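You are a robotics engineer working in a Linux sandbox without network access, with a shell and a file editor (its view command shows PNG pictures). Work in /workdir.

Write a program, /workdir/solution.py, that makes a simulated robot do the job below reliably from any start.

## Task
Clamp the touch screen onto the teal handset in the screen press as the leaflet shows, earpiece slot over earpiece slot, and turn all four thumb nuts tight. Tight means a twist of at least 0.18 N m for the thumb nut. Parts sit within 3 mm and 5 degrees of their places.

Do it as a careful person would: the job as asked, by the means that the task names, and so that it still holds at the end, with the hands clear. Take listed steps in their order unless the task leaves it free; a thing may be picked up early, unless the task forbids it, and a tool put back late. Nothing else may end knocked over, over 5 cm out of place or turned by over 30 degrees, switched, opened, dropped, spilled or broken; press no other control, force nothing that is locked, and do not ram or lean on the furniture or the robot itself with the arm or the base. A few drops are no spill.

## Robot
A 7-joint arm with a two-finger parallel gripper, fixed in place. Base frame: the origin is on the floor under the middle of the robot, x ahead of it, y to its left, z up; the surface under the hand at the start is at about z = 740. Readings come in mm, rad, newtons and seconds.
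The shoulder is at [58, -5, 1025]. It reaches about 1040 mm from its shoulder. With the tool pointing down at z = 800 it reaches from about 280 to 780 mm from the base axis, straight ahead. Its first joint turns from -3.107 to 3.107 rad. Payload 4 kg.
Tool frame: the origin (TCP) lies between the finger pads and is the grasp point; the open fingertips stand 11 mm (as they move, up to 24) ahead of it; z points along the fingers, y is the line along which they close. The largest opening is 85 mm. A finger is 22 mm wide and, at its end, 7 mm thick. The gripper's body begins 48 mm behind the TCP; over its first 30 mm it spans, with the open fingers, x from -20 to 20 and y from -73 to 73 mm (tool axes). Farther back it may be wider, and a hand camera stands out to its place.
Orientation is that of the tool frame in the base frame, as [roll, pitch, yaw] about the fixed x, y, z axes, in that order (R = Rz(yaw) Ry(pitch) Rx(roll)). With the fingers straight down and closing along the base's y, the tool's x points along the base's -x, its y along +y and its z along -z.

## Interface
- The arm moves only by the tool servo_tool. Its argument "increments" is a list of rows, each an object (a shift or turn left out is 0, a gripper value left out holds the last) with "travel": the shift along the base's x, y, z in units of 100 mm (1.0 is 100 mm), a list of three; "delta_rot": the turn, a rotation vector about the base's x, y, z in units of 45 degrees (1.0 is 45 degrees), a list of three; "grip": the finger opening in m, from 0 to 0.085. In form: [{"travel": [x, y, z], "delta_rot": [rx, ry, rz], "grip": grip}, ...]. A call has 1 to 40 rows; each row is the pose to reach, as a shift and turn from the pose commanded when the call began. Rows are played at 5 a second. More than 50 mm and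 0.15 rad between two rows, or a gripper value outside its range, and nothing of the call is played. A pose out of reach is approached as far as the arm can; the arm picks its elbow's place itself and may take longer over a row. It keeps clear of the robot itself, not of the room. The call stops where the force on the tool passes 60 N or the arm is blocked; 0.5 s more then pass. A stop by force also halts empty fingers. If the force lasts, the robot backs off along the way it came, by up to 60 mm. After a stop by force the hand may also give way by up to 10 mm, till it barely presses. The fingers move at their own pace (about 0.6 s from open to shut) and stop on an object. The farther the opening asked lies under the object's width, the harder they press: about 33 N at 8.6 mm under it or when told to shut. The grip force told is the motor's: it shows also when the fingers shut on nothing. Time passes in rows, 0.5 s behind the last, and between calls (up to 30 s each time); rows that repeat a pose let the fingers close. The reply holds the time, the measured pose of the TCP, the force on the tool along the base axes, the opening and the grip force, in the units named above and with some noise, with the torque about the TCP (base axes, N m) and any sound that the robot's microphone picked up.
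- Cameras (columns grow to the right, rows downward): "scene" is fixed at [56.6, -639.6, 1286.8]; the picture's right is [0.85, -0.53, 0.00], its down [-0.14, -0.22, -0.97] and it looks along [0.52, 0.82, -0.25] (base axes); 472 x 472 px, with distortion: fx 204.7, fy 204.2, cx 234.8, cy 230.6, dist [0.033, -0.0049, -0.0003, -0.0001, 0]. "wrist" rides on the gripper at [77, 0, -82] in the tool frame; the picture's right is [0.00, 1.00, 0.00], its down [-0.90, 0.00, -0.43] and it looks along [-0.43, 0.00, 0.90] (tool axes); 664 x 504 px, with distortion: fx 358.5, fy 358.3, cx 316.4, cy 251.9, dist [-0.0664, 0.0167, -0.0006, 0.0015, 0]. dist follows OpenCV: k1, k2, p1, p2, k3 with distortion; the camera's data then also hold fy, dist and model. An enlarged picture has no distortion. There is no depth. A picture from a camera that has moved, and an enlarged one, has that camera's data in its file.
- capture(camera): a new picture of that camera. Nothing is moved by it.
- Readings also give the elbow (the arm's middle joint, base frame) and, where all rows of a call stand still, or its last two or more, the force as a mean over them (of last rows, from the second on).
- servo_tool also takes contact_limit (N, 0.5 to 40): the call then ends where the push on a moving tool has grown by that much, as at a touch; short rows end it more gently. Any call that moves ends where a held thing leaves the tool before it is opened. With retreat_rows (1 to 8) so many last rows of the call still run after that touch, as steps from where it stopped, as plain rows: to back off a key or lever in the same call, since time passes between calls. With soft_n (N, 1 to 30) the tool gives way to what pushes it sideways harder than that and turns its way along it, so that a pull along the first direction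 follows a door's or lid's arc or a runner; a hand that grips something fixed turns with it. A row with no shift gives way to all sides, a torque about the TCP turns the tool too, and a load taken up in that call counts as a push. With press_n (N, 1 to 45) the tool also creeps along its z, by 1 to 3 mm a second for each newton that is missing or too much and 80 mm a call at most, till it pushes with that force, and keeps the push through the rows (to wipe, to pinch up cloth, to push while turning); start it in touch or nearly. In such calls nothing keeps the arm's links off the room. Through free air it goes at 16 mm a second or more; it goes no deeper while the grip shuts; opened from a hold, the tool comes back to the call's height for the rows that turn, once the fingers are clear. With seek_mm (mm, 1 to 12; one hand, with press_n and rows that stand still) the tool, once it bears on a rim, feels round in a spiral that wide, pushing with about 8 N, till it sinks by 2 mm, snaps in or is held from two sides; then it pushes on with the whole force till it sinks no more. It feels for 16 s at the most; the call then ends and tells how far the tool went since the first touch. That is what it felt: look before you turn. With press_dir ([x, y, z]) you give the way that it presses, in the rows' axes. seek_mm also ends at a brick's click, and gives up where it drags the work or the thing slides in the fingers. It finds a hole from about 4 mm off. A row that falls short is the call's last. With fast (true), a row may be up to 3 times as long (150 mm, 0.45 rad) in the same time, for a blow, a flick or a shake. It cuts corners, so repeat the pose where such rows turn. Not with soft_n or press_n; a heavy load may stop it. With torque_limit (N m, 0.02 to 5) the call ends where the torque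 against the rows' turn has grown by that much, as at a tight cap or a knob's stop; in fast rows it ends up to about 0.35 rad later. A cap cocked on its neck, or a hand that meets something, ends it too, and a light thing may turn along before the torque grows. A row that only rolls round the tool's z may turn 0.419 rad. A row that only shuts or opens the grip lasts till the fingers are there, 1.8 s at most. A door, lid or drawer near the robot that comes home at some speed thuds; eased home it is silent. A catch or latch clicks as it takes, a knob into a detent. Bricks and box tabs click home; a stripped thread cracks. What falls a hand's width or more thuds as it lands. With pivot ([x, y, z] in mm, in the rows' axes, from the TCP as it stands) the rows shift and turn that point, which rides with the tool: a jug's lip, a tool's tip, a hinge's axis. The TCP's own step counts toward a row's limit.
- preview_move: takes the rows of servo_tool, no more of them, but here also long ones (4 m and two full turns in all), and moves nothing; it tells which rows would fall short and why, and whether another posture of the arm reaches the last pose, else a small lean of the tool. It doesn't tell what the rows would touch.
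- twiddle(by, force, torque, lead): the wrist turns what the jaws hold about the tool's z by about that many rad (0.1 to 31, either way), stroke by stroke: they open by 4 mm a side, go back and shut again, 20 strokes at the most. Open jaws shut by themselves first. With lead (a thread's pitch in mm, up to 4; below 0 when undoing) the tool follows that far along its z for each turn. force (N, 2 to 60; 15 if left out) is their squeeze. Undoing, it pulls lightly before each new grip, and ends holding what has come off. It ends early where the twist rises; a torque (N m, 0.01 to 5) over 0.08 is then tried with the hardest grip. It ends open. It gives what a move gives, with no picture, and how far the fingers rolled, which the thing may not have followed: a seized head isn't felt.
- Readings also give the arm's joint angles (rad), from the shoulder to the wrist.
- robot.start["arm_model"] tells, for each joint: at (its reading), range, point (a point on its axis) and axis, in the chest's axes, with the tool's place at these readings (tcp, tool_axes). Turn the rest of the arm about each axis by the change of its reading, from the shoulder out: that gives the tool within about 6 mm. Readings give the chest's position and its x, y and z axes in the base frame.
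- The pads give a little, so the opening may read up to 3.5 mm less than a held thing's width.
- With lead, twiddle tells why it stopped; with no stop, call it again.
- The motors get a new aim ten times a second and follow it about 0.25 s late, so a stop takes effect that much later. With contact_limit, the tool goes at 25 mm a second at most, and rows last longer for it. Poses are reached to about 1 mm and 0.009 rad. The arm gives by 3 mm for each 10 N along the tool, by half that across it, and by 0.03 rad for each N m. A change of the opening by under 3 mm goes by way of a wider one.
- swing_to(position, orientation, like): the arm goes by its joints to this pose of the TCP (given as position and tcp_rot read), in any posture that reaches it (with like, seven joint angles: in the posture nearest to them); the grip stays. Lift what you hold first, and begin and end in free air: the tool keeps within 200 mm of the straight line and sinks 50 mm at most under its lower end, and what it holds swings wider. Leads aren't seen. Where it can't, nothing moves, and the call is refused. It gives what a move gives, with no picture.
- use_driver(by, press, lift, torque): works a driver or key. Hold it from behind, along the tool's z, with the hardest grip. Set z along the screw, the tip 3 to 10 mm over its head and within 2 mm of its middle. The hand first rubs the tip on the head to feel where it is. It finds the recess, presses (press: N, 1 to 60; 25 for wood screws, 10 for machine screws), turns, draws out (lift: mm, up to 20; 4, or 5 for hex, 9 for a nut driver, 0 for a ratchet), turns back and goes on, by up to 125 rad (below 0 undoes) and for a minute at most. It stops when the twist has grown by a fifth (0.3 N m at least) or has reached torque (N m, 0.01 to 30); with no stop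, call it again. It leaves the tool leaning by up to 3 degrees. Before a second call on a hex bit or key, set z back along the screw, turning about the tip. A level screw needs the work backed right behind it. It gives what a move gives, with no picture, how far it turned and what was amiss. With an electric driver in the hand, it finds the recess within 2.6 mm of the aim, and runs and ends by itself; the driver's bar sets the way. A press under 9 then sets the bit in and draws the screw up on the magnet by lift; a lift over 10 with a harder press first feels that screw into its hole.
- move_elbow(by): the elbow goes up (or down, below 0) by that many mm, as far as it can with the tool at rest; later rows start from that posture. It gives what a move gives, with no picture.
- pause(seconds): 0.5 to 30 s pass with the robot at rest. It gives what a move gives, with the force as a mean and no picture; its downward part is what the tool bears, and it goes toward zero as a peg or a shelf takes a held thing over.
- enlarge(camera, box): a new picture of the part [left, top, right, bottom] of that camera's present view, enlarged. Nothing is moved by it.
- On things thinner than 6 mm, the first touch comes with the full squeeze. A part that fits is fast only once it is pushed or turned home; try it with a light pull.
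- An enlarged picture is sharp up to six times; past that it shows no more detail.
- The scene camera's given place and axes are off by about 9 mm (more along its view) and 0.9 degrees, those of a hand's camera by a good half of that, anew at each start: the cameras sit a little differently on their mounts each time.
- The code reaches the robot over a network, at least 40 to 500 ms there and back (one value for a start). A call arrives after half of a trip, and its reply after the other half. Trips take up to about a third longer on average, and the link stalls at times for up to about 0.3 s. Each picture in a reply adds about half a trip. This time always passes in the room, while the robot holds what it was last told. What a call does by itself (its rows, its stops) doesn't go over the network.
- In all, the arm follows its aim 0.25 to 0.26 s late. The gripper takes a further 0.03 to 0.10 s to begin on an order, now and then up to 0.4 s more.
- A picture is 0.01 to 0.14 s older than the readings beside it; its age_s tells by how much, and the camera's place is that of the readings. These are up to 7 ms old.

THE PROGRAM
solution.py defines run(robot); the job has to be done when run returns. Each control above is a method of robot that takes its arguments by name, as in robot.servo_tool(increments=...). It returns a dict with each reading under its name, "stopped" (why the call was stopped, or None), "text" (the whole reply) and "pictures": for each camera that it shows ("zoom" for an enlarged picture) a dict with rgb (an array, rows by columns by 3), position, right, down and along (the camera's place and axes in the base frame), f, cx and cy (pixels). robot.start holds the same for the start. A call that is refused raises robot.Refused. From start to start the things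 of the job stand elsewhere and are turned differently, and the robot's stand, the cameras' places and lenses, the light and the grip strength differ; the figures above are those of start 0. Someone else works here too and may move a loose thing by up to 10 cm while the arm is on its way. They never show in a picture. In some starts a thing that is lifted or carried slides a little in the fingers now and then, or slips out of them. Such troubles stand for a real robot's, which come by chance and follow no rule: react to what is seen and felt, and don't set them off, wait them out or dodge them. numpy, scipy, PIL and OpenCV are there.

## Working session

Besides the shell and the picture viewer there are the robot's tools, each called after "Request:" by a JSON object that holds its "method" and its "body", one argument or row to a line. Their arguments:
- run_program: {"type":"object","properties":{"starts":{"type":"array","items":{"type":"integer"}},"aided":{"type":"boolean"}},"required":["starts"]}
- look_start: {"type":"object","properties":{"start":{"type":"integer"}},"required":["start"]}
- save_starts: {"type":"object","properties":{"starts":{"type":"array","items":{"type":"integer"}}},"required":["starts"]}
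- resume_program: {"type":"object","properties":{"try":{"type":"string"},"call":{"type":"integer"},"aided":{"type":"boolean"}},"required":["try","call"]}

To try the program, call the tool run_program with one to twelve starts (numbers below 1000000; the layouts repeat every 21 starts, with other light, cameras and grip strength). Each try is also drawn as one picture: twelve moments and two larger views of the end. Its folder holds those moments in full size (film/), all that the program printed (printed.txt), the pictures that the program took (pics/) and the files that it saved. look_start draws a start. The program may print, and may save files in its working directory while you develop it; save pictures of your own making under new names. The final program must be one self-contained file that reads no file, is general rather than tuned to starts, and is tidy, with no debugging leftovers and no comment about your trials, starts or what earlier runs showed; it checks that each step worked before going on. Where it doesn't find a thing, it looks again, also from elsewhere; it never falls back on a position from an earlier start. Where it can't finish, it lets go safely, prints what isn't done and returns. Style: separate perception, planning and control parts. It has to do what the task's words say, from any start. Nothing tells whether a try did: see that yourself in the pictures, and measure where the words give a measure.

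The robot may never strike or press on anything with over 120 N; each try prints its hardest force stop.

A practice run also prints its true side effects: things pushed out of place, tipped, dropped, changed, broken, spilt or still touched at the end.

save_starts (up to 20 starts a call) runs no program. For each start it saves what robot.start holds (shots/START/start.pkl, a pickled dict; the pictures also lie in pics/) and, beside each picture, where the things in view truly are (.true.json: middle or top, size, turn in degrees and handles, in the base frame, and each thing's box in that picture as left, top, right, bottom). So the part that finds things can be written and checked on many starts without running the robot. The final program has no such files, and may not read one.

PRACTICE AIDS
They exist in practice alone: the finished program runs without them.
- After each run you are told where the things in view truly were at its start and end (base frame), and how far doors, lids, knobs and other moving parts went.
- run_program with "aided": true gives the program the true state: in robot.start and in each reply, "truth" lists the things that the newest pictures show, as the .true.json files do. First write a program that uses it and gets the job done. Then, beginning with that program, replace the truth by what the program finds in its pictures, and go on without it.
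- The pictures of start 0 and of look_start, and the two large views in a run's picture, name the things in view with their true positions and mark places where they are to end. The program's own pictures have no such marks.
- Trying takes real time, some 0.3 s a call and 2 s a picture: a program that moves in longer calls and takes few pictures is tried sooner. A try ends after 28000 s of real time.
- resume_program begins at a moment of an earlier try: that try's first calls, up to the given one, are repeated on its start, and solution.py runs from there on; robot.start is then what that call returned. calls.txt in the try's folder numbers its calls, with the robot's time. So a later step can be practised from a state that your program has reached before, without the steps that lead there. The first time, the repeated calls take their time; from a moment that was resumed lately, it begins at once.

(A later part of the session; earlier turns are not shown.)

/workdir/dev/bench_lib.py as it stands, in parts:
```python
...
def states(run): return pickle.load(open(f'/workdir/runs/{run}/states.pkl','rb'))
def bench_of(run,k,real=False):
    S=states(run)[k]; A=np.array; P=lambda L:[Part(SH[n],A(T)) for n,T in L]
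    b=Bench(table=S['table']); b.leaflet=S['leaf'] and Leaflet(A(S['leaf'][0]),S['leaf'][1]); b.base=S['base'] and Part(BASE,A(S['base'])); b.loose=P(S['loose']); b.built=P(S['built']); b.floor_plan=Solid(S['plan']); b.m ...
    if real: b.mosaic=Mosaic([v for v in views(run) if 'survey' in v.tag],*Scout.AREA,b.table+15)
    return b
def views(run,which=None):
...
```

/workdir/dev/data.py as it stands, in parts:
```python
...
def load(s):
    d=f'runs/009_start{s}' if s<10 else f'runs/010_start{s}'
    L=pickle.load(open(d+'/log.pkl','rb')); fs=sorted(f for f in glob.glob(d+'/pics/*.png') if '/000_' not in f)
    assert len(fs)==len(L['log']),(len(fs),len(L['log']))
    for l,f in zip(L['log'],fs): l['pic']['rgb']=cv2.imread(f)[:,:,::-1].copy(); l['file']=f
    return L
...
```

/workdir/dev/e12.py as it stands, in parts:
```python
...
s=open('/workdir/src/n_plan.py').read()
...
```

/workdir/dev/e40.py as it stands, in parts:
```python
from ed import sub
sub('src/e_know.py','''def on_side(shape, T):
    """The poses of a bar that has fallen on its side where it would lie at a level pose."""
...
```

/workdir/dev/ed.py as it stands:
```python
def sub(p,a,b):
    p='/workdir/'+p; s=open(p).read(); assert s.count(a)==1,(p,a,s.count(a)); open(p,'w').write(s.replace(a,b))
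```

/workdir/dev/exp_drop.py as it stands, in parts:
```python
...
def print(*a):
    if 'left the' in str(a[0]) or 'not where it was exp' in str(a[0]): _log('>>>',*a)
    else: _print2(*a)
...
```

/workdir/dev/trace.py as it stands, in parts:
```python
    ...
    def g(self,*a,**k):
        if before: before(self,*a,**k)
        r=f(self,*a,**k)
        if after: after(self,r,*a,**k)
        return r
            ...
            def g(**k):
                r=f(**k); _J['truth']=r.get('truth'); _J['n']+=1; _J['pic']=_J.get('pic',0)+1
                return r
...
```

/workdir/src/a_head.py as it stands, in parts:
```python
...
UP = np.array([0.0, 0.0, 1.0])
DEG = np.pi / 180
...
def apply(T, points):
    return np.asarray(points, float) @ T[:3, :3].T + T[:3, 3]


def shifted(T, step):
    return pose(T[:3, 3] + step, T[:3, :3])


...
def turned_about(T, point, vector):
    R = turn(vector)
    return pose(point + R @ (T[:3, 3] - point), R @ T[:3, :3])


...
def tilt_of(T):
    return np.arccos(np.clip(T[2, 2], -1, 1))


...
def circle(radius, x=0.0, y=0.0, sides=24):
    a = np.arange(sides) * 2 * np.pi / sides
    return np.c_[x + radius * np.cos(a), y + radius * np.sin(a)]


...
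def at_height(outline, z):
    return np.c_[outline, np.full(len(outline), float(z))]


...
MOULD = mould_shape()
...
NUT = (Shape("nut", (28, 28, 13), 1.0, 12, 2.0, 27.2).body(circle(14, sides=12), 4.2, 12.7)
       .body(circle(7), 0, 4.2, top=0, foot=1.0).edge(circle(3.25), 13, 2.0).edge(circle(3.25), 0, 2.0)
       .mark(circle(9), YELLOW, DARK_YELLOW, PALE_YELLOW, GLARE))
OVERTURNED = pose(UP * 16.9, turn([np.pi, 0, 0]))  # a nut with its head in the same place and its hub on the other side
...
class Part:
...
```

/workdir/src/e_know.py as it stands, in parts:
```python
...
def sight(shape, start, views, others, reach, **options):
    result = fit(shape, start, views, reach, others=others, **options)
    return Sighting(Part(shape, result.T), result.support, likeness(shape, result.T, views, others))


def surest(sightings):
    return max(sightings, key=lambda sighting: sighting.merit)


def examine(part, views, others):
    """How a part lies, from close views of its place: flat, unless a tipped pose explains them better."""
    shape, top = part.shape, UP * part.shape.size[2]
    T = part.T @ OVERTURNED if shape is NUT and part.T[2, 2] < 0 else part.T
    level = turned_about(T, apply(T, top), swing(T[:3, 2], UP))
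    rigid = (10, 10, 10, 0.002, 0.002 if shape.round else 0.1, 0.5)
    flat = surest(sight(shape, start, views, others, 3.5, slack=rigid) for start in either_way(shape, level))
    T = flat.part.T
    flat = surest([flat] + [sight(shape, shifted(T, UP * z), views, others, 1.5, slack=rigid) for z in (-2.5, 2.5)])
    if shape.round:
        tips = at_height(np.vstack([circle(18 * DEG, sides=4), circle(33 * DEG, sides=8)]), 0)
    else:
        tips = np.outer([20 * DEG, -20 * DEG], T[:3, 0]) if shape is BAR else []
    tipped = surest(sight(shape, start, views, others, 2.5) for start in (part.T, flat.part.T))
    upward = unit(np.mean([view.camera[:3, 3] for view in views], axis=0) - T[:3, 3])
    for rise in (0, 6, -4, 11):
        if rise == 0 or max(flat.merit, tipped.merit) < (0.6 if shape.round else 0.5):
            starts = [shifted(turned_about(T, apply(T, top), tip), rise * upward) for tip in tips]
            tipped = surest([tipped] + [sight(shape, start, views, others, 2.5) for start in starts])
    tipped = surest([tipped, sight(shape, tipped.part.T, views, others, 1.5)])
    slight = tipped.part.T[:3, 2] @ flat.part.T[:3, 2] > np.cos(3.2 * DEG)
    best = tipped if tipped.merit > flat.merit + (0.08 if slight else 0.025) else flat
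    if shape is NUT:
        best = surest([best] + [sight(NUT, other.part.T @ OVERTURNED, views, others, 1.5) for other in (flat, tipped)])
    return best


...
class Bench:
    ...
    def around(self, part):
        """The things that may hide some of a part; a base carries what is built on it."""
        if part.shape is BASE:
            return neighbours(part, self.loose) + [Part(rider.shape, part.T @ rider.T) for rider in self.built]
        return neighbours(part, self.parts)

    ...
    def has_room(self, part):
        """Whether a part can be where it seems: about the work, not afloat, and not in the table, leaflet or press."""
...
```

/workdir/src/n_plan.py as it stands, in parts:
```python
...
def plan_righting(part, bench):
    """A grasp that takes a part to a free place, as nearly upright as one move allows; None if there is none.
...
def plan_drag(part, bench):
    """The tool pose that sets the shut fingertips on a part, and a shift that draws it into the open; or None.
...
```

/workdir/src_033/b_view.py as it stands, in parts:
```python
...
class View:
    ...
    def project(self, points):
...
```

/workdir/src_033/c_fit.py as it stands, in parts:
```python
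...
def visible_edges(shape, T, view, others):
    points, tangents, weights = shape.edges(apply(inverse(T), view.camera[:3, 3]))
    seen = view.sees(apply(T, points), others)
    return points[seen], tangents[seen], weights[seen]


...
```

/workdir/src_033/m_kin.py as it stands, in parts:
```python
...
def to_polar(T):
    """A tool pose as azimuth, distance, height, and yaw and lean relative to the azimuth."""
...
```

Request:
{"method": "run_program", "body": {
  "starts": [69,73,77,78,79,80,81],
  "aided": true
}}

```text
start 69: the program ran to its end; ended at 2203 s after 1314 calls; force stops 0; side effects: none; picture: runs/035_start69/film.png
truly, at the start (base frame, mm): press base middle [426.0, 501.0, 779.0], turned 36.0 degrees; alignment mould middle [767.0, 88.0, 754.0], turned -144.0 degrees; glued teal handset middle [175.0, 589.0, 756.0], turned -49.0 degrees; touch screen middle [113.0, 534.0, 754.0], turned -49.0 degrees; silicone pad middle [299.0, 698.0, 756.0], turned -49.0 degrees; pressure plate middle [237.0, 644.0, 758.0], turned -49.0 degrees; clamp bar middle [595.0, 317.0, 751.0], turned -147.0 degrees; clamp bar middle [267.0, 380.0, 746.0], turned 41.0 degrees; nylon collar middle [729.0, 214.0, 749.0], turned -10.0 degrees; nylon collar middle [334.0, 319.0, 744.0], turned 53.0 degrees; nylon collar middle [513.0, 307.0, 749.0], turned 105.0 degrees; nylon collar middle [512.0, 132.0, 749.0], turned 46.0 degrees; thumb nut middle [350.0, 195.0, 746.0], turned 104.0 degrees; thumb nut middle [464.0, 266.0, 749.0], turned -73.0 degrees; thumb nut middle [601.0, 147.0, 751.0], turned -164.0 degrees; thumb nut middle [595.0, 486.0, 746.0], turned 93.0 degrees
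truly, at the end (base frame, mm): press base middle [425.0, 500.0, 779.0], turned 36.0 degrees; alignment mould middle [425.0, 500.0, 770.0], turned -144.0 degrees; glued teal handset middle [425.0, 500.0, 767.0], turned 36.0 degrees; touch screen middle [425.0, 500.0, 772.0], turned 36.0 degrees; silicone pad middle [425.0, 500.0, 777.0], turned -144.0 degrees; pressure plate middle [425.0, 500.0, 785.0], turned -144.0 degrees; clamp bar middle [395.0, 478.0, 796.0], turned 36.0 degrees; clamp bar middle [456.0, 523.0, 796.0], turned -144.0 degrees; nylon collar middle [486.0, 481.0, 806.0], turned 5.0 degrees; nylon collar middle [363.0, 520.0, 806.0], turned -24.0 degrees; thumb nut middle [425.0, 435.0, 822.0], turned 14.0 degrees; thumb nut middle [486.0, 480.0, 822.0], turned 134.0 degrees; thumb nut middle [425.0, 564.0, 822.0], turned 7.0 degrees; thumb nut middle [363.0, 519.0, 822.0], turned 10.0 degrees; clamp parts board middle [598.0, 216.0, 742.0], turned -45.0 degrees; layer parts board middle [201.0, 612.0, 746.0], turned -49.0 degrees
1143 Setback: the arm was stopped on its way (stopped in row 13: the arm was blocked (arm near the robot's body); the commanded pose is now the measured one).
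2203 Not done: tightening the nuts.

start 73: the program ran to its end; ended at 1562 s after 727 calls; force stops 0; side effects: none; picture: runs/035_start73/film.png
truly, at the start (base frame, mm): press base middle [491.0, 479.0, 779.0], turned 47.0 degrees; alignment mould middle [787.0, 305.0, 759.0], turned 41.0 degrees; glued teal handset middle [246.0, 596.0, 756.0], turned -41.0 degrees; touch screen middle [192.0, 533.0, 754.0], turned -41.0 degrees; silicone pad middle [354.0, 722.0, 756.0], turned -41.0 degrees; pressure plate middle [300.0, 659.0, 758.0], turned -41.0 degrees; clamp bar middle [590.0, 175.0, 751.0], turned 117.0 degrees; clamp bar middle [371.0, 339.0, 746.0], turned -159.0 degrees; nylon collar middle [655.0, 147.0, 749.0], turned -71.0 degrees; nylon collar middle [504.0, 310.0, 744.0], turned 2.0 degrees; nylon collar middle [639.0, 28.0, 749.0], turned -28.0 degrees; nylon collar middle [744.0, 60.0, 744.0], turned 150.0 degrees; thumb nut middle [841.0, 166.0, 746.0], turned -66.0 degrees; thumb nut middle [616.0, 347.0, 750.0], turned 25.0 degrees; thumb nut middle [646.0, 434.0, 746.0], turned -61.0 degrees; thumb nut middle [680.0, 53.0, 751.0], turned 136.0 degrees
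truly, at the end (base frame, mm): press base middle [491.0, 479.0, 779.0], turned 47.0 degrees; alignment mould middle [490.0, 479.0, 770.0], turned 47.0 degrees; glued teal handset middle [490.0, 479.0, 767.0], turned 47.0 degrees; touch screen middle [490.0, 479.0, 772.0], turned 47.0 degrees; silicone pad middle [351.0, 693.0, 755.0], turned -42.0 degrees; pressure plate middle [300.0, 660.0, 758.0], turned -41.0 degrees; clamp bar middle [590.0, 175.0, 751.0], turned 117.0 degrees; clamp bar middle [371.0, 339.0, 746.0], turned -159.0 degrees; nylon collar middle [504.0, 310.0, 744.0], turned 2.0 degrees; layer parts board middle [269.0, 624.0, 746.0], turned -40.0 degrees
659 Setback: the fingers missed the screen.
1556 Stopping: a step has failed too often.
1562 Not done: the pad in the mould, the plate in the mould, clamp bar 1, clamp bar 2, collar 1, collar 2, collar 3, collar 4, nut 1, nut 2, nut 3, nut 4, tightening the nuts.

start 77: the program ran to its end; ended at 1641 s after 836 calls; force stops 0; side effects: none; picture: runs/035_start77/film.png
truly, at the start (base frame, mm): press base middle [717.0, 212.0, 779.0], turned -85.0 degrees; alignment mould middle [728.0, -94.0, 759.0], turned -90.0 degrees; glued teal handset middle [544.0, 491.0, 756.0], turned -94.0 degrees; touch screen middle [461.0, 497.0, 754.0], turned -94.0 degrees; silicone pad middle [709.0, 478.0, 756.0], turned -94.0 degrees; pressure plate middle [627.0, 484.0, 758.0], turned -94.0 degrees; clamp bar middle [525.0, 37.0, 751.0], turned 125.0 degrees; clamp bar middle [502.0, 231.0, 746.0], turned -164.0 degrees; nylon collar middle [652.0, -262.0, 744.0], turned -151.0 degrees; nylon collar middle [493.0, 125.0, 744.0], turned -34.0 degrees; nylon collar middle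 [764.0, 15.0, 744.0], turned -83.0 degrees; nylon collar middle [553.0, -211.0, 744.0], turned 81.0 degrees; thumb nut middle [458.0, -103.0, 751.0], turned -66.0 degrees; thumb nut middle [382.0, 92.0, 746.0], turned -103.0 degrees; thumb nut middle [645.0, 71.0, 746.0], turned 73.0 degrees; thumb nut middle [784.0, 69.0, 746.0], turned -44.0 degrees
truly, at the end (base frame, mm): press base middle [717.0, 213.0, 779.0], turned -85.0 degrees; alignment mould middle [718.0, 213.0, 770.0], turned 95.0 degrees; glued teal handset middle [718.0, 214.0, 767.0], turned -85.0 degrees; touch screen middle [718.0, 214.0, 772.0], turned -85.0 degrees; silicone pad middle [718.0, 213.0, 777.0], turned -85.0 degrees; pressure plate middle [718.0, 214.0, 785.0], turned -85.0 degrees; clamp bar middle [714.0, 251.0, 796.0], turned 95.0 degrees; clamp bar middle [721.0, 175.0, 796.0], turned 95.0 degrees; nylon collar middle [669.0, 171.0, 806.0], turned 27.0 degrees; nylon collar middle [662.0, 247.0, 806.0], turned 131.0 degrees; thumb nut middle [773.0, 180.0, 822.0], turned -59.0 degrees; thumb nut middle [766.0, 256.0, 822.0], turned -150.0 degrees; thumb nut middle [662.0, 247.0, 822.0], turned -49.0 degrees; thumb nut middle [669.0, 171.0, 822.0], turned -123.0 degrees; clamp parts board middle [575.0, -72.0, 742.0], turned -90.0 degrees; layer parts board middle [579.0, 488.0, 746.0], turned -94.0 degrees
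1414 Setback: the nut lies askew in the fingers.
1641 Not done: tightening the nuts.

start 78: the program ran to its end; ended at 1159 s after 748 calls; force stops 0; side effects: none; picture: runs/035_start78/film.png
truly, at the start (base frame, mm): press base middle [437.0, 438.0, 779.0], turned -75.0 degrees; alignment mould middle [619.0, 273.0, 759.0], turned 119.0 degrees; glued teal handset middle [163.0, 537.0, 756.0], turned -45.0 degrees; touch screen middle [104.0, 479.0, 754.0], turned -45.0 degrees; silicone pad middle [280.0, 655.0, 756.0], turned -45.0 degrees; pressure plate middle [221.0, 596.0, 758.0], turned -45.0 degrees; clamp bar middle [277.0, 297.0, 746.0], turned 32.0 degrees; clamp bar middle [364.0, 174.0, 750.0], turned -134.0 degrees; nylon collar middle [270.0, 376.0, 744.0], turned -33.0 degrees; nylon collar middle [411.0, 89.0, 748.0], turned -112.0 degrees; nylon collar middle [716.0, 197.0, 749.0], turned -143.0 degrees; thumb nut middle [607.0, 38.0, 750.0], turned -156.0 degrees; thumb nut middle [526.0, -31.0, 749.0], turned 28.0 degrees; thumb nut middle [520.0, 121.0, 751.0], turned -49.0 degrees; thumb nut middle [629.0, 407.0, 746.0], turned -102.0 degrees; clamp parts board middle [560.0, 171.0, 742.0], turned -47.0 degrees
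truly, at the end (base frame, mm): press base middle [437.0, 439.0, 779.0], turned -75.0 degrees; alignment mould middle [436.0, 439.0, 770.0], turned -75.0 degrees; glued teal handset middle [436.0, 439.0, 767.0], turned -75.0 degrees; touch screen middle [437.0, 439.0, 772.0], turned -75.0 degrees; silicone pad middle [436.0, 439.0, 777.0], turned -75.0 degrees; pressure plate middle [437.0, 439.0, 785.0], turned -75.0 degrees; clamp bar middle [447.0, 402.0, 796.0], turned -75.0 degrees; clamp bar middle [427.0, 476.0, 796.0], turned -75.0 degrees; nylon collar middle [397.0, 389.0, 806.0], turned 176.0 degrees; thumb nut middle [397.0, 389.0, 822.0], turned -160.0 degrees; thumb nut middle [377.0, 462.0, 822.0], turned 97.0 degrees; thumb nut middle [497.0, 416.0, 822.0], turned -117.0 degrees; thumb nut middle [477.0, 489.0, 822.0], turned 20.0 degrees; layer parts board middle [187.0, 562.0, 746.0], turned -45.0 degrees; clamp parts board middle [560.0, 171.0, 742.0], turned -47.0 degrees; leaflet middle [632.0, 639.0, 873.0], turned -43.0 degrees
1158 Not done: tightening the nuts.

start 79: the program ran to its end; ended at 1139 s after 673 calls; force stops 0; side effects: none; picture: runs/035_start79/film.png
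truly, at the start (base frame, mm): press base middle [404.0, 475.0, 779.0], turned -71.0 degrees; alignment mould middle [646.0, 335.0, 759.0], turned -45.0 degrees; glued teal handset middle [144.0, 623.0, 756.0], turned -48.0 degrees; touch screen middle [82.0, 568.0, 754.0], turned -48.0 degrees; silicone pad middle [267.0, 735.0, 756.0], turned -48.0 degrees; pressure plate middle [205.0, 679.0, 758.0], turned -48.0 degrees; clamp bar middle [458.0, 246.0, 751.0], turned -65.0 degrees; clamp bar middle [249.0, 367.0, 746.0], turned 38.0 degrees; nylon collar middle [392.0, 291.0, 744.0], turned 9.0 degrees; nylon collar middle [626.0, 245.0, 749.0], turned 152.0 degrees; nylon collar middle [665.0, 64.0, 744.0], turned 4.0 degrees; nylon collar middle [675.0, 422.0, 744.0], turned 56.0 degrees; thumb nut middle [335.0, 297.0, 746.0], turned 146.0 degrees; thumb nut middle [614.0, 483.0, 746.0], turned -65.0 degrees; thumb nut middle [515.0, 175.0, 751.0], turned -135.0 degrees; thumb nut middle [731.0, 250.0, 751.0], turned 3.0 degrees
truly, at the end (base frame, mm): press base middle [403.0, 477.0, 779.0], turned -72.0 degrees; alignment mould middle [403.0, 477.0, 770.0], turned 109.0 degrees; glued teal handset middle [402.0, 477.0, 767.0], turned -71.0 degrees; touch screen middle [402.0, 477.0, 772.0], turned -72.0 degrees; silicone pad middle [402.0, 477.0, 777.0], turned -72.0 degrees; pressure plate middle [403.0, 477.0, 785.0], turned -71.0 degrees; clamp bar middle [391.0, 513.0, 796.0], turned -72.0 degrees; clamp bar middle [415.0, 440.0, 796.0], turned -71.0 degrees; nylon collar middle [366.0, 424.0, 806.0], turned 88.0 degrees; thumb nut middle [341.0, 496.0, 822.0], turned 32.0 degrees; thumb nut middle [365.0, 424.0, 822.0], turned 166.0 degrees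; thumb nut middle [464.0, 457.0, 822.0], turned 133.0 degrees; thumb nut middle [440.0, 529.0, 822.0], turned 140.0 degrees; clamp parts board middle [561.0, 251.0, 742.0], turned -45.0 degrees; layer parts board middle [170.0, 647.0, 746.0], turned -48.0 degrees; leaflet middle [629.0, 680.0, 873.0], turned -44.0 degrees
1139 Not done: tightening the nuts.

start 80: the program ran to its end; ended at 1704 s after 888 calls; force stops 0; side effects: none; picture: runs/035_start80/film.png
truly, at the start (base frame, mm): press base middle [336.0, 409.0, 779.0], turned 57.0 degrees; alignment mould middle [563.0, 377.0, 758.0], turned 50.0 degrees; glued teal handset middle [147.0, 540.0, 756.0], turned -42.0 degrees; touch screen middle [91.0, 479.0, 754.0], turned -42.0 degrees; silicone pad middle [259.0, 663.0, 756.0], turned -42.0 degrees; pressure plate middle [203.0, 602.0, 758.0], turned -42.0 degrees; clamp bar middle [708.0, 271.0, 750.0], turned -113.0 degrees; clamp bar middle [433.0, 258.0, 749.0], turned -69.0 degrees; nylon collar middle [614.0, 72.0, 749.0], turned -118.0 degrees; nylon collar middle [611.0, 222.0, 749.0], turned 79.0 degrees; nylon collar middle [657.0, 26.0, 744.0], turned 68.0 degrees; nylon collar middle [652.0, 241.0, 749.0], turned -29.0 degrees; thumb nut middle [325.0, 202.0, 746.0], turned 60.0 degrees; thumb nut middle [451.0, 122.0, 751.0], turned 136.0 degrees; thumb nut middle [364.0, 144.0, 749.0], turned -92.0 degrees; thumb nut middle [696.0, 78.0, 746.0], turned 34.0 degrees
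truly, at the end (base frame, mm): press base middle [335.0, 409.0, 779.0], turned 56.0 degrees; alignment mould middle [335.0, 409.0, 770.0], turned 56.0 degrees; glued teal handset middle [335.0, 410.0, 767.0], turned 56.0 degrees; touch screen middle [335.0, 410.0, 772.0], turned 56.0 degrees; silicone pad middle [334.0, 410.0, 777.0], turned -124.0 degrees; pressure plate middle [334.0, 410.0, 785.0], turned -124.0 degrees; clamp bar middle [313.0, 378.0, 796.0], turned -123.0 degrees; clamp bar middle [356.0, 441.0, 796.0], turned 56.0 degrees; nylon collar middle [270.0, 405.0, 806.0], turned -18.0 degrees; nylon collar middle [312.0, 469.0, 806.0], turned 47.0 degrees; nylon collar middle [399.0, 412.0, 806.0], turned -5.0 degrees; nylon collar middle [356.0, 349.0, 806.0], turned 9.0 degrees; thumb nut middle [357.0, 349.0, 822.0], turned -44.0 degrees; thumb nut middle [313.0, 470.0, 822.0], turned 101.0 degrees; thumb nut middle [399.0, 412.0, 822.0], turned -67.0 degrees; thumb nut middle [271.0, 406.0, 822.0], turned -32.0 degrees
1289 Setback: the fingers missed the nut.
1704 Not done: tightening the nuts.

start 81: the program ran to its end; ended at 752 s after 450 calls; force stops 0; side effects: none; picture: runs/035_start81/film.png
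truly, at the start (base frame, mm): press base middle [459.0, 449.0, 779.0], turned -139.0 degrees; alignment mould middle [696.0, 200.0, 759.0], turned -100.0 degrees; glued teal handset middle [158.0, 535.0, 756.0], turned -41.0 degrees; touch screen middle [103.0, 472.0, 754.0], turned -41.0 degrees; silicone pad middle [267.0, 660.0, 756.0], turned -41.0 degrees; pressure plate middle [212.0, 598.0, 758.0], turned -41.0 degrees; clamp bar middle [593.0, 395.0, 748.0], turned -59.0 degrees; clamp bar middle [267.0, 272.0, 746.0], turned -174.0 degrees; nylon collar middle [433.0, 167.0, 749.0], turned -157.0 degrees; nylon collar middle [575.0, 101.0, 749.0], turned -124.0 degrees; nylon collar middle [423.0, 286.0, 744.0], turned -97.0 degrees; nylon collar middle [445.0, 123.0, 749.0], turned 125.0 degrees; thumb nut middle [446.0, 251.0, 749.0], turned 133.0 degrees; thumb nut middle [557.0, -15.0, 747.0], turned -101.0 degrees; thumb nut middle [375.0, 162.0, 751.0], turned -131.0 degrees; thumb nut middle [710.0, 34.0, 746.0], turned -175.0 degrees
truly, at the end (base frame, mm): press base middle [459.0, 449.0, 779.0], turned -139.0 degrees; alignment mould middle [453.0, 464.0, 789.0], turned -111.0 degrees; glued teal handset middle [158.0, 535.0, 756.0], turned -41.0 degrees; touch screen middle [103.0, 472.0, 754.0], turned -41.0 degrees; silicone pad middle [267.0, 660.0, 756.0], turned -41.0 degrees; pressure plate middle [212.0, 598.0, 758.0], turned -41.0 degrees; clamp bar middle [593.0, 395.0, 748.0], turned -59.0 degrees; clamp bar middle [267.0, 272.0, 746.0], turned -174.0 degrees; nylon collar middle [433.0, 167.0, 749.0], turned -157.0 degrees; nylon collar middle [575.0, 101.0, 749.0], turned -124.0 degrees; nylon collar middle [423.0, 286.0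, 744.0], turned -97.0 degrees; nylon collar middle [445.0, 123.0, 749.0], turned 125.0 degrees; thumb nut middle [446.0, 251.0, 749.0], turned 133.0 degrees; thumb nut middle [557.0, -15.0, 747.0], turned -101.0 degrees; thumb nut middle [375.0, 162.0, 751.0], turned -131.0 degrees; thumb nut middle [710.0, 34.0, 746.0], turned -175.0 degrees
748 Stopping: the mould can't be found.
752 Not done: the mould on its pins, the handset in the mould, the screen in the mould, the pad in the mould, the plate in the mould, clamp bar 1, clamp bar 2, collar 1, collar 2, collar 3, collar 4, nut 1, nut 2, nut 3, nut 4, tightening the nuts.
```

```bash
cd /workdir; echo == 73; grep -E "examine (pad|screen)|recognised|truth|>>>|DROP|grasp|DRAG|PARK|drag/" runs/035_start73/trace.txt | sed -n '/In place: the handset/,$p' | cut -c1-200 | head -90
```

```text
== 73
>>> In place: the handset in the mould.
       examine screen at [191.5  532.93 753.13] yaw -40.4 tilt 0.0 moved [ 0.19 -0.2  -0.01] sup 0.62 lik 0.89
       truth [([192.0, 533.0, 754.0], -41.0, 0)]
       grasp screen polar [  76.14  548.91  768.86 -116.57    0.      0.  ] open 71 cost 0.3 held [ 0.   -0.   15.72  0.    0.01 -0.  ]
DROP screen row 6 of 16
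>>> Setback: the screen has left the fingers.
       examine screen at [315.97 528.05 744.07] yaw -11.6 tilt 7.9 moved [ 2.34 -2.31  3.91] sup 0.29 lik 0.00
>>> The screen is not where it was expected; looking for it.
       recognised [('screen', [284.0, 535.0, 752.0])]
       examine screen at [283.88 534.95 751.39] yaw -11.6 tilt 9.5 moved [0.52 0.12 0.54] sup 0.65 lik 0.68
       truth [([284.0, 535.0, 752.0], -12.0, 10)]
       grasp screen polar [ 67.29 578.84 767.71 -78.74   6.55  -2.39] open 71 cost 0.1 held [ 1.9  -0.   16.24  0.   -2.52  0.  ]
>>> Setback: the fingers missed the screen.
       examine screen at [284.26 534.54 751.13] yaw -12.5 tilt 9.4 moved [ 0.37 -0.41 -0.25] sup 0.66 lik 0.70
       truth [([285.0, 534.0, 752.0], -12.0, 9)]
       grasp screen polar [ 68.79 575.86 769.76 -81.08   6.44  -2.6 ] open 71 cost 0.8 held [17.89 -0.   16.9   0.   -2.36  0.  ]
       PARK (array([585.66, 245.12, 740.15]), 'tilt 0')
       examine screen at [585.58 245.83 745.31] yaw 24.1 tilt 0.1 moved [-0.46  0.42  1.93] sup 0.63 lik 0.92
       truth [([586.0, 246.0, 746.0], 24.0, 0)]
       grasp screen polar [ 25.07 580.23 761.04  -0.97   0.     0.  ] open 71 cost 0.0 held [-0.    0.   15.72 -0.   -0.05 -0.  ]
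>>> In place: the screen in the mould.
       examine pad at [353.29 722.01 753.16] yaw 139.5 tilt 0.2 moved [ 0.28 -0.33  0.14] sup 0.63 lik 1.00
       truth [([354.0, 722.0, 756.0], -41.0, 0)]
       grasp pad polar [  67.7   778.05  771.76 -115.19   29.86  -14.05] open 74 cost 4.3 held [  7.66   0.    17.21  51.11   0.   172.59]
       PARK (array([279.76, 471.28, 740.15]), 'tilt 0')
DROP pad row 5 of 23
>>> Setback: the pad has left the fingers.
       examine pad at [332.75 672.16 745.05] yaw 139.0 tilt 15.3 moved [-8.9   3.19  4.8 ] sup 0.16 lik 0.95
>>> The pad is not where it was expected; looking for it.
       recognised [('pad', [350.0, 691.0, 755.0])]
       examine pad at [350.4  691.92 751.95] yaw 138.2 tilt 13.7 moved [ 0.25  0.05 -0.19] sup 0.79 lik 1.00
       truth [([350.0, 692.0, 755.0], -42.0, 14)]
       DRAG pad [349.94 691.38 754.87] [ 67.37 749.1  782.63 -75.12  -0.03 -15.  ] [25.98 15.    0.  ]
 414  819.7 move_aside/drag/travel        r16 [347.89 691.09 812.87] y-8 F [-0.3 -0.4  0.2] Mz 0.0 w 0.2 gf 16.0  
 415  822.3 move_aside/drag/feel          r9 [348.59 691.69 783.17] y-8 F [0.3 0.3 1. ] Mz 0.0 w 0.2 gf 16.6 STOP row 9: the force on the tool changed by as much a 
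 416  823.6 move_aside/drag/bear          r2 [348.59 691.79 783.07] y-8 F [-0.7 -1.7  4. ] Mz -0.01 w 0.2 gf 16.8  
 417  824.8 move_aside/drag/bear          r2 [348.69 691.89 782.97] y-8 F [-0.3 -2.4  4.6] Mz 0.01 w 0.2 gf 16.0  
 418  826.1 move_aside/drag/bear          r2 [348.79 691.89 782.97] y-8 F [-0.8 -1.4  5.4] Mz 0.02 w 0.2 gf 16.1  
 419  827.8 move_aside/drag/feel          r7 [358.09 698.49 784.07] y-8 F [0.6 0.2 1.9] Mz -0.01 w 0.2 gf 15.8 STOP row 4: the force on the tool changed by as much a 
 420  829.5 drag/rise/travel              r4 [356.79 698.29 872.37] y-8 F [0.6 0.6 0. ] Mz 0.01 w 0.2 gf 16.2  
       examine pad at [360.01 703.68 749.97] yaw 140.0 tilt 0.9 moved [ 0.28  5.19 -1.9 ] sup 0.22 lik 0.84
>>> The pad is not where it was expected; looking for it.
       recognised [('pad', [350.0, 692.0, 755.0]), ('pad', [350.0, 690.0, 767.0])]
       examine pad at [350.28 692.08 751.91] yaw 138.2 tilt 13.7 moved [ 0.02  0.   -0.18] sup 0.78 lik 1.00
       truth [([350.0, 692.0, 755.0], -42.0, 14)]
       DRAG pad [349.82 691.54 754.82] [ 67.38 749.2  782.59 -75.12  -0.03 -15.  ] [25.98 15.    0.  ]
 443  888.3 move_aside/drag/travel        r17 [348.25 692.71 813.38] y-8 F [ 1.1  0.5 -0.4] Mz 0.0 w 0.0 gf 16.7  
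 444  890.9 move_aside/drag/feel          r9 [348.65 693.31 782.68] y-8 F [ 0.7 -0.3  1.1] Mz 0.0 w 0.0 gf 17.5 STOP row 9: the force on the tool changed by as much a 
 445  892.2 move_aside/drag/bear          r2 [348.65 693.31 782.68] y-8 F [-1.7 -1.4  4. ] Mz 0.02 w 0.0 gf 17.1  
 446  893.4 move_aside/drag/bear          r2 [348.75 693.31 782.68] y-8 F [-1.1 -1.7  4.8] Mz -0.02 w 0.0 gf 16.5  
 447  894.7 move_aside/drag/bear          r2 [348.65 693.21 782.68] y-8 F [-0.4 -1.2  5.1] Mz -0.03 w 0.0 gf 17.0  
 448  896.4 move_aside/drag/feel          r7 [356.25 699.51 783.67] y-8 F [ 0.3 -0.1  0.8] Mz 0.0 w 0.0 gf 17.1 STOP row 4: the force on the tool changed by as much a 
 449  898.9 drag/rise/travel              r4 [356.35 700.11 870.87] y-8 F [ 0.4 -0.7 -0.2] Mz -0.03 w 0.0 gf 16.8  
       examine pad at [350.91 692.7  756.1 ] yaw 137.1 tilt 10.8 moved [-7.18 -7.31  4.22] sup 0.33 lik 1.00
>>> The pad is not where it was expected; looking for it.
       recognised [('pad', [350.0, 692.0, 755.0])]
       examine pad at [350.4  692.14 751.53] yaw 138.3 tilt 13.4 moved [ 0.09 -0.07 -0.4 ] sup 0.75 lik 1.00
       truth [([350.0, 692.0, 755.0], -42.0, 14)]
       DRAG pad [349.95 691.61 754.44] [ 67.37 749.32 782.21 -75.12  -0.03 -15.  ] [25.98 15.    0.  ]
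 472  955.4 move_aside/drag/travel        r17 [349.57 690.27 812.7 ] y-8 F [ 0.9 -0.9  0.9] Mz 0.02 w 0.0 gf 17.2  
 473  958.1 move_aside/drag/feel          r9 [350.57 691.17 782.6 ] y-8 F [-0.4 -0.3  0.5] Mz 0.0 w 0.0 gf 17.2 STOP row 9: the force on the tool changed by as much a 
 474  959.3 move_aside/drag/bear          r2 [350.57 691.17 782.5 ] y-8 F [-1.5 -2.   3.9] Mz 0.02 w 0.0 gf 16.6  
 475  960.6 move_aside/drag/bear          r2 [350.57 691.07 782.5 ] y-8 F [0.2 0.6 5.2] Mz 0.02 w 0.0 gf 16.5  
 476  962.1 move_aside/drag/feel          r7 [353.17 693.57 783.  ] y-8 F [ 0.7 -1.1  1. ] Mz -0.03 w 0.0 gf 16.6 STOP row 3: the force on the tool changed by as much a 
 477  963.8 drag/rise/travel              r4 [353.27 694.17 871.8 ] y-8 F [-1.1  0.5 -0.1] Mz 0.02 w 0.0 gf 17.0  
       examine pad at [350.34 692.12 751.99] yaw 138.3 tilt 13.9 moved [-4.96 -1.96  0.46] sup 0.77 lik 1.00
       truth [([350.0, 692.0, 755.0], -42.0, 14)]
       DRAG pad [349.88 691.57 754.9 ] [ 67.38 749.25 782.67 -75.12  -0.03 -15.  ] [25.98 15.    0.  ]
 488  999.5 move_aside/drag/travel        r17 [349.39 692.34 812.17] y-8 F [ 0.3  0.1 -0.6] Mz 0.0 w 0.0 gf 17.4  
 489 1002.1 move_aside/drag/feel          r9 [349.09 692.04 782.77] y-8 F [0.9 1.  1. ] Mz -0.02 w 0.0 gf 16.7 STOP row 9: the force on the tool changed by as much a 
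 490 1003.4 move_aside/drag/bear          r2 [349.09 692.04 782.77] y-8 F [-0.2 -1.6  3.4] Mz 0.0 w 0.0 gf 17.2  
 491 1004.6 move_aside/drag/bear          r2 [349.09 692.04 782.77] y-8 F [-1.6 -2.2  4.5] Mz -0.01 w 0.0 gf 17.8  
 492 1005.9 move_aside/drag/bear          r2 [349.09 692.04 782.77] y-8 F [ 0.1 -0.5  6.6] Mz 0.04 w 0.0 gf 16.7  
 493 1007.6 move_aside/drag/feel          r7 [355.19 697.94 783.77] y-8 F [ 0.9 -0.7 -0.1] Mz -0.01 w 0.0 gf 17.1 STOP row 4: the force on the tool changed by as much a 
 494 1009.2 drag/rise/travel              r4 [355.49 697.54 871.37] y-8 F [-0.2  0.8  0.2] Mz -0.03 w 0.0 gf 16.6  
       examine pad at [350.44 691.91 751.86] yaw 138.5 tilt 12.3 moved [-6.82 -6.49 -0.11] sup 0.67 lik 1.00
       truth [([350.0, 692.0, 755.0], -42.0, 14)]
       DRAG pad [350.03 691.41 754.79] [ 67.12 749.17 782.54  75.12   0.03 -15.  ] [25.98 15.    0.  ]
 505 1042.1 move_aside/drag/travel        r17 [351.04 690.08 813.67] y143 F [0.  0.  0.1] Mz 0.04 w 0.0 gf 16.6  
 506 1044.8 move_aside/drag/feel          r9 [350.44 689.68 782.97] y143 F [-1.1 -0.5  0.6] Mz 0.0 w 0.0 gf 17.3 STOP row 9: the force on the tool changed by as much a 
 507 1046.1 move_aside/drag/bear          r2 [350.44 689.88 782.97] y143 F [-1.6 -1.4  3.4] Mz 0.0 w 0.0 gf 16.9  
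 508 1047.3 move_aside/drag/bear          r2 [350.44 689.88 782.97] y143 F [-0.4 -1.3  5.7] Mz -0.03 w 0.0 gf 16.8  
 509 1049.0 move_aside/drag/feel          r7 [357.54 696.28 783.87] y143 F [ 0.  -0.1  0.5] Mz 0.01 w 0.0 gf 17.5 STOP row 4: the force on the tool changed by as much a 
 510 1050.7 drag/rise/travel              r4 [357.84 696.78 871.67] y143 F [ 0.2  0.8 -0.5] Mz -0.01 w 0.0 gf 17.8  
       examine pad at [350.37 692.36 751.74] yaw 138.3 tilt 13.6 moved [-6.42 -5.62 -0.13] sup 0.77 lik 1.00
       truth [([350.0, 692.0, 755.0], -42.0, 14)]
       DRAG pad [349.92 691.82 754.66] [ 67.14 749.5  782.42  75.12   0.03 -15.  ] [25.98 15.    0.  ]
 521 1089.8 move_aside/drag/travel        r17 [351.68 690.62 813.77] y143 F [0.  0.1 0.2] Mz 0.0 w 0.0 gf 17.0  
 522 1092.3 move_aside/drag/feel          r9 [350.98 690.12 783.27] y143 F [ 0.3 -0.3  0.6] Mz 0.01 w 0.0 gf 16.7 STOP row 8: the force on the tool changed by as much a 
 523 1093.6 move_aside/drag/bear          r2 [351.28 690.42 783.27] y143 F [-0.5 -1.7  3.8] Mz 0.01 w 0.0 gf 16.8  
```

```bash
cd /workdir; echo == 81; grep -E "examine|recognised|truth|>>>|DROP|grasp|DRAG|PARK|drag/" runs/035_start81/trace.txt | cut -c1-220 | head -40; echo == 69; grep -B16 -A6 "arm was blocked" runs/035_start69/trace.txt | cut -c1-220 | head -40; for s in 69 73 77 78 79 80 81; do echo $s drops $(grep -c DROP runs/035_start$s/trace.txt) drags $(grep -c DRAG runs/035_start$s/trace.txt); done
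```

```text
== 81
       recognised [('collar', [422.0, 286.0, 745.0]), ('collar', [575.0, 102.0, 750.0]), ('collar', [433.0, 167.0, 750.0]), ('handset', [158.0, 536.0, 757.0]), ('nut', [376.0, 163.0, 752.0]), ('plate', [212.0, 598.0, 758
       examine base at [459.39 450.1  739.2 ] yaw -139.2 tilt 0.1 moved [ 0.21  0.21 -0.3 ] sup 0.58 lik 0.63
       examine mould at [695.56 200.1  744.98] yaw 80.5 tilt 0.2 moved [ 0.05 -0.18  0.14] sup 0.60 lik 1.00
       truth [([696.0, 200.0, 759.0], -100.0, 0)]
       grasp mould polar [ 17.48 666.32 768.46  62.98   0.     0.  ] open 57 cost 0.0 held [-0.01 -0.   23.49  0.   -0.16  0.  ]
DROP mould row 13 of 15
>>> Setback: the mould has left the fingers.
       examine base at [459.14 449.92 739.26] yaw -139.3 tilt 0.1 moved [-0.25 -0.18  0.06] sup 0.53 lik 0.43
       examine mould at [459.75 448.25 734.64] yaw 41.2 tilt 1.8 moved [ 0.75 -1.04 -5.49] sup 0.07 lik 0.00
>>> The mould is not where it was expected; looking for it.
       recognised [('mould', [460.0, 462.0, 777.0])]
       examine mould at [462.31 460.8  775.15] yaw 68.9 tilt 29.8 moved [ 0.21 -0.31  1.52] sup 0.31 lik 0.99
       recognised [('handset', [158.0, 536.0, 756.0]), ('collar', [575.0, 102.0, 749.0]), ('collar', [423.0, 286.0, 744.0]), ('collar', [445.0, 124.0, 749.0]), ('bar', [267.0, 273.0, 746.0]), ('collar', [432.0, 167.0, 74
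       recognised [('mould', [460.0, 462.0, 777.0])]
       examine mould at [462.31 460.59 775.29] yaw 69.0 tilt 29.6 moved [ 0.25 -0.4   1.47] sup 0.32 lik 0.99
       recognised [('handset', [158.0, 536.0, 757.0]), ('collar', [575.0, 102.0, 750.0]), ('collar', [445.0, 124.0, 749.0]), ('bar', [267.0, 273.0, 746.0]), ('collar', [423.0, 286.0, 745.0]), ('nut', [556.0, -14.0, 747.0
       recognised [('mould', [460.0, 462.0, 777.0])]
       examine mould at [462.17 460.78 775.17] yaw 68.8 tilt 29.9 moved [ 0.1  -0.24  1.33] sup 0.31 lik 0.99
       recognised [('collar', [575.0, 102.0, 750.0]), ('collar', [423.0, 286.0, 745.0]), ('handset', [158.0, 536.0, 757.0]), ('collar', [432.0, 167.0, 750.0]), ('collar', [445.0, 124.0, 749.0]), ('bar', [267.0, 273.0, 74
       recognised [('mould', [460.0, 462.0, 778.0])]
       examine mould at [462.11 460.68 775.17] yaw 68.8 tilt 30.1 moved [ 0.04 -0.4   0.26] sup 0.31 lik 0.99
       recognised [('handset', [158.0, 535.0, 756.0]), ('collar', [575.0, 102.0, 750.0]), ('collar', [445.0, 124.0, 750.0]), ('collar', [423.0, 286.0, 745.0]), ('collar', [432.0, 167.0, 750.0]), ('bar', [267.0, 273.0, 74
       recognised [('mould', [460.0, 462.0, 778.0])]
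       examine mould at [462.19 461.02 775.38] yaw 68.8 tilt 30.1 moved [ 0.1  -0.28  0.35] sup 0.32 lik 0.99
       recognised [('handset', [158.0, 536.0, 757.0]), ('collar', [575.0, 102.0, 750.0]), ('nut', [375.0, 163.0, 751.0]), ('nut', [710.0, 35.0, 746.0]), ('collar', [445.0, 124.0, 749.0]), ('collar', [433.0, 167.0, 749.0]
       recognised [('mould', [460.0, 462.0, 778.0])]
       examine mould at [462.31 460.83 775.32] yaw 68.8 tilt 30.0 moved [ 0.18 -0.27  0.63] sup 0.31 lik 0.99
>>> Stopping: the mould can't be found.
>>> Not done: the mould on its pins, the handset in the mould, the screen in the mould, the pad in the mould, the plate in the mould, clamp bar 1, clamp bar 2, collar 1, collar 2, collar 3, collar 4, nut 1, nut 2, nut 3,
== 69
 693 1113.8 inspect/views_from/travel     r5 [374.86 589.98 864.09] y57 F [-0.3 -0.2 -0.1] Mz -0.01 w 85.4 gf 0.0  
 694 look #229 locate/inspect/views_from
       examine collar at [475.68 623.7  738.57] yaw -76.6 tilt 102.0 moved [  6.46   3.6  -37.47] sup 0.29 lik 0.65
 695 1129.6 search_all/views_from/travel  r22 [ 583.89   83.21 1001.18] y109 F [-0.6  0.8 -0.9] Mz 0.01 w 85.4 gf 0.2  
 696 look #230 suspects/search_all/views_from
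 697 1131.5 search_all/views_from/travel  r6 [ 519.29  263.68 1000.95] y130 F [-0.1  0.4 -0.7] Mz -0.04 w 85.4 gf 0.1  
 698 look #231 suspects/search_all/views_from
 699 1133.3 search_all/views_from/travel  r6 [393.65 412.18 999.21] y151 F [ 0.4  0.3 -0.1] Mz -0.03 w 85.4 gf 0.1  
 700 look #232 suspects/search_all/views_from
 701 1135.2 search_all/views_from/travel  r6 [ 222.29  502.97 1000.01] y172 F [-0.4 -0.1  0. ] Mz -0.01 w 85.4 gf 0.0  
 702 look #233 suspects/search_all/views_from
 703 1137.2 search_all/views_from/travel  r6 [  32.7   530.   1001.46] y-167 F [-0.7 -0.4  0.2] Mz 0.01 w 85.4 gf 0.1  
 704 look #234 suspects/search_all/views_from
 705 1139.0 search_all/views_from/travel  r6 [-138.26  491.73 1000.25] y-148 F [ 0.2 -0.4 -0.1] Mz 0.0 w 85.4 gf 0.1  
 706 1140.2 views_from/travel/raise_elbow move_elbow r0 [-137.75  491.83 1000.25] y-148 F [-0.5  0.5  0.3] Mz -0.03 w 85.4 gf 0.0  
 707 look #235 suspects/search_all/views_from
 708 1143.4 search_all/views_from/travel  r21 [-102.41  574.75  981.48] y151 F [-0.9 -0.3 -0.3] Mz 0.0 w 85.4 gf 0.1 STOP row 13: the arm was blocked (arm near the robot's {'stops so far': '1'}
>>> Setback: the arm was stopped on its way (stopped in row 13: the arm was blocked (arm near the robot's body); the commanded pose is now the measured one).
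 709 1144.2 free_hand/rise/travel         r1 [-102.51  574.75  981.38] y151 F [ 0.4  -0.09 -0.02] Mz 0.03 w 85.4 gf 0.1  {'stops so far': '1'}
 710 1148.3 inspect/views_from/travel     r18 [355.65 505.78 918.65] y54 F [ 0.  -0.2 -0.2] Mz 0.0 w 85.4 gf 0.0  {'stops so far': '1'}
 711 look #236 locate/inspect/views_from
 712 1150.0 inspect/views_from/travel     r5 [450.7  435.18 921.02] y54 F [ 0.  -1.   0.3] Mz -0.02 w 85.4 gf 0.1  {'stops so far': '1'}
 713 look #237 locate/inspect/views_from
       examine base at [426.08 500.47 739.34] yaw 35.9 tilt 0.3 moved [ 0.03  0.02 -0.2 ] sup 0.62 lik 0.84
69 drops 10 drags 1
73 drops 4 drags 15
77 drops 9 drags 0
78 drops 9 drags 0
79 drops 7 drags 0
80 drops 11 drags 0
81 drops 1 drags 0
```

```bash
cd /workdir; cat > dev/v81.py <<'E'
exec(open('/workdir/dev/bench_lib.py').read())
import re
def last_inspect(run,pat,n=0):
    L=[l for l in open(f'/workdir/runs/{run}/trace.txt')]; ks=[i for i,l in enumerate(L) if re.search(pat,l)]; i=ks[n]
    looks=[int(re.search(r'#(\d+)',l).group(1)) for l in L[:i] if 'look #' in l]; return looks[-2:]
a=last_inspect('035_start81','examine mould.*tilt 29.8'); b=last_inspect('035_start73','examine pad.*tilt 13.7'); print(a,b)
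V=views('035_start81',a)+views('035_start73',b)
ims=[cv2.resize(v.rgb,(560,425)) for v in V]
cv2.imwrite('/workdir/view/v81.png',np.vstack([np.hstack(ims[:2]),np.hstack(ims[2:])])[...,::-1])
R=pickle.load(open('/workdir/runs/035_start81/views.pkl','rb')); T=R[a[1]]['truth']; T=T if isinstance(T,list) else T['things']; print([x for x in T if 'mould' in x['name']])
E
python3 dev/v81.py
```

```text
[40, 41] [152, 153]
[{'name': 'alignment mould', 'centre': [453.0, 464.0, 789.0], 'size': [174.0, 70.0, 28.0], 'yaw': -111.0, 'tilt': 38, 'foot_top_z': [756.0, 821.0]}]
```

View /workdir/view/v81.png

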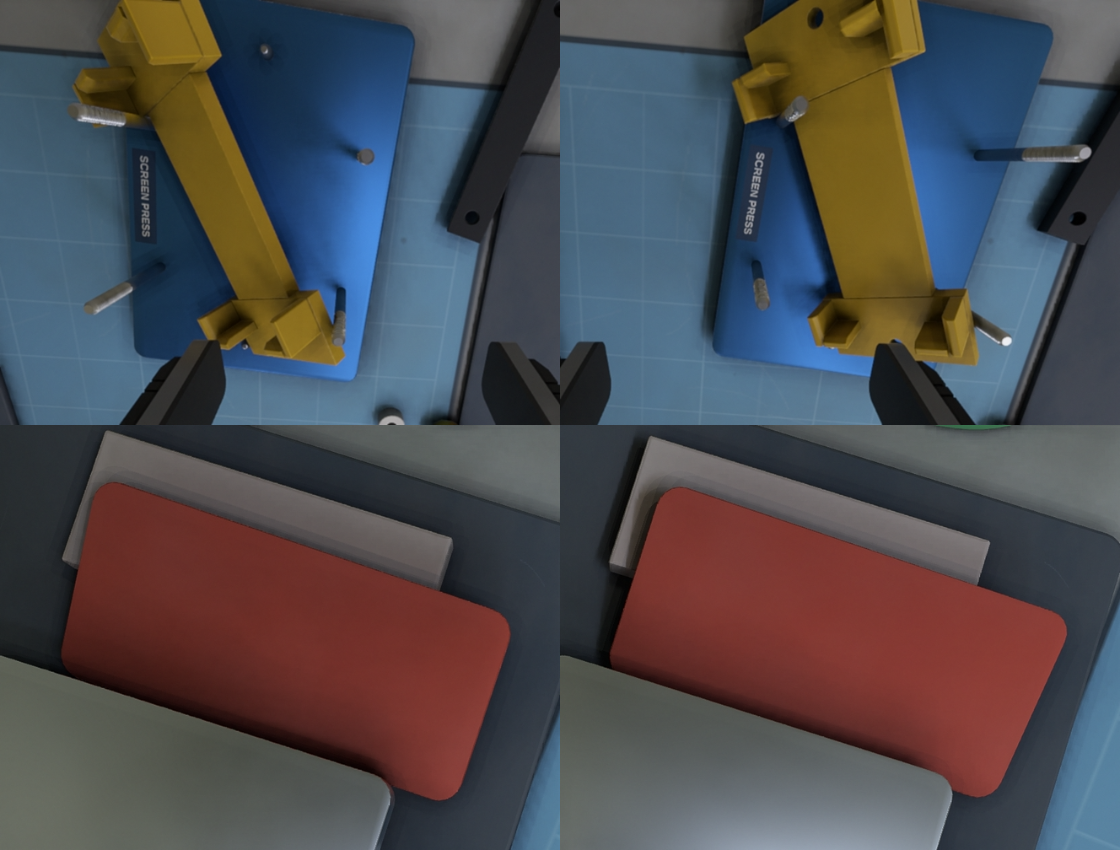

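```bash
cd /workdir; cat > dev/e43.py <<'E'
from ed import sub
sub('src/e_know.py','''def examine(part, views, others):''','''def shaken(sighting, views, others):
    """The best that a doubtful sighting becomes when it is fitted anew from poses round its own."""
    for _ in range(3):
        part = sighting.part
        if sighting.merit > 0.48 or sighting.support < 0.2 or sighting.likeness < 0.3:
            break
        starts = [turned_about(part.T, part.middle, tip) for tip in at_height(circle(12 * DEG, sides=4), 0) @ part.T.T[:3, :3]]
        starts += [shifted(part.T, UP * rise) for rise in (-9, 0, 9)]
        sighting = surest([sighting] + [sight(part.shape, start, views, others, 5.0) for start in starts])
    return sighting


def examine(part, views, others):''')
sub('src/e_know.py','''        best = surest([best] + [sight(NUT, other.part.T @ OVERTURNED, views, others, 1.5) for other in (flat, tipped)])
    return best''','''        best = surest([best] + [sight(NUT, other.part.T @ OVERTURNED, views, others, 1.5) for other in (flat, tipped)])
    return best if shape.round else shaken(best, views, others)''')
E
cd dev; python3 e43.py; cd ..; cat > dev/t81.py <<'E'
exec(open('/workdir/dev/bench_lib.py').read())
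run='035_start81'; V=views(run,[40,41]); b=bench_of(run,max(states(run)))
b.loose=[p for p in b.loose if p.shape is not MOULD]
R=pickle.load(open(f'/workdir/runs/{run}/views.pkl','rb')); T=R[41]['items'][-1][1]; p=Part(MOULD,T)
t=time.time(); s=examine(p,V,b.around(p)); print(s.support,s.likeness,tilt_of(s.part.T)/DEG,apply(s.part.T,UP*14),s.part.T[2,:3],time.time()-t,b.has_room(s.part))
p=s.part; b.loose.append(p); g=plan_righting(p,b); print(g and (to_polar(g.tool)*(1/DEG,1,1,1/DEG,1/DEG,1/DEG),g.cost,g.opening)); d=plan_drag(p,b); print(d and d[1])
E
python3 dev/t81.py
```

```text
0.3152338321544489 0.9880239520958084 29.997586497234128 [455.76 463.33 787.36] [ 0.   -0.5   0.87] 4.885849237442017 True
(array([ 50.06, 615.74, 796.78,  18.75, -24.15,  -8.18]), np.float64(0.9526638791057545), np.float64(60.99970126726494))
[-15.   -25.98   0.  ]
```

```bash
cd /workdir; cat > dev/t81b.py <<'E'
exec(open('/workdir/dev/bench_lib.py').read())
run='035_start81'; V=views(run,[40,41]); b=bench_of(run,max(states(run)))
b.loose=[p for p in b.loose if p.shape is not MOULD]
R=pickle.load(open(f'/workdir/runs/{run}/views.pkl','rb')); T=R[41]['items'][-1][1]; p=Part(MOULD,T)
best=None
for roll in (-8,0,8):
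  for pitch in (-20,-10,0,10,20):
    for dz in (0,):
        T0=turned_about(T,p.middle,T[:3,:3]@np.radians([roll,pitch,0])); s=sight(MOULD,shifted(T0,UP*dz),V,b.around(p),5.0)
        print(roll,pitch,round(s.support,2),round(tilt_of(s.part.T)/DEG),apply(s.part.T,UP*14),s.part.T[2,:3])
        if best is None or s.support>best.support: best=s
ims=[]
for v in V:
    im=v.rgb.copy(); pts,_,_=visible_edges(MOULD,best.part.T,v,b.around(p))
    for q in v.project(apply(best.part.T,pts)): cv2.circle(im,tuple(int(c) for c in q),1,(255,0,0),-1)
    ims.append(im)
cv2.imwrite('/workdir/view/v81b.png',np.hstack(ims)[...,::-1])
E
python3 dev/t81b.py
```

```text
-8 -20 0.29 33 [454.08 463.19 790.74] [ 0.04 -0.54  0.84]
-8 -10 0.31 30 [455.76 463.32 787.36] [ 0.   -0.5   0.87]
-8 0 0.31 30 [455.76 463.32 787.36] [ 0.   -0.5   0.87]
-8 10 0.31 30 [455.78 463.29 787.31] [ 0.   -0.5   0.87]
-8 20 0.3 32 [455.34 463.32 788.17] [ 0.01 -0.53  0.85]
0 -20 0.29 32 [454.38 463.15 790.07] [ 0.04 -0.53  0.85]
0 -10 0.31 30 [455.77 463.3  787.33] [ 0.   -0.5   0.87]
0 0 0.31 30 [455.77 463.31 787.34] [ 0.   -0.5   0.87]
0 10 0.31 30 [455.78 463.29 787.31] [ 0.   -0.5   0.87]
0 20 0.32 30 [455.76 463.31 787.36] [ 0.   -0.5   0.87]
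8 -20 0.3 31 [454.86 463.19 789.12] [ 0.03 -0.52  0.86]
8 -10 0.31 30 [455.81 463.26 787.24] [ 0.   -0.5   0.87]
8 0 0.31 30 [455.78 463.28 787.3 ] [ 0.   -0.5   0.87]
8 10 0.31 30 [455.79 463.28 787.29] [ 0.   -0.5   0.87]
8 20 0.31 28 [456.22 463.13 786.73] [ 0.   -0.47  0.88]
```

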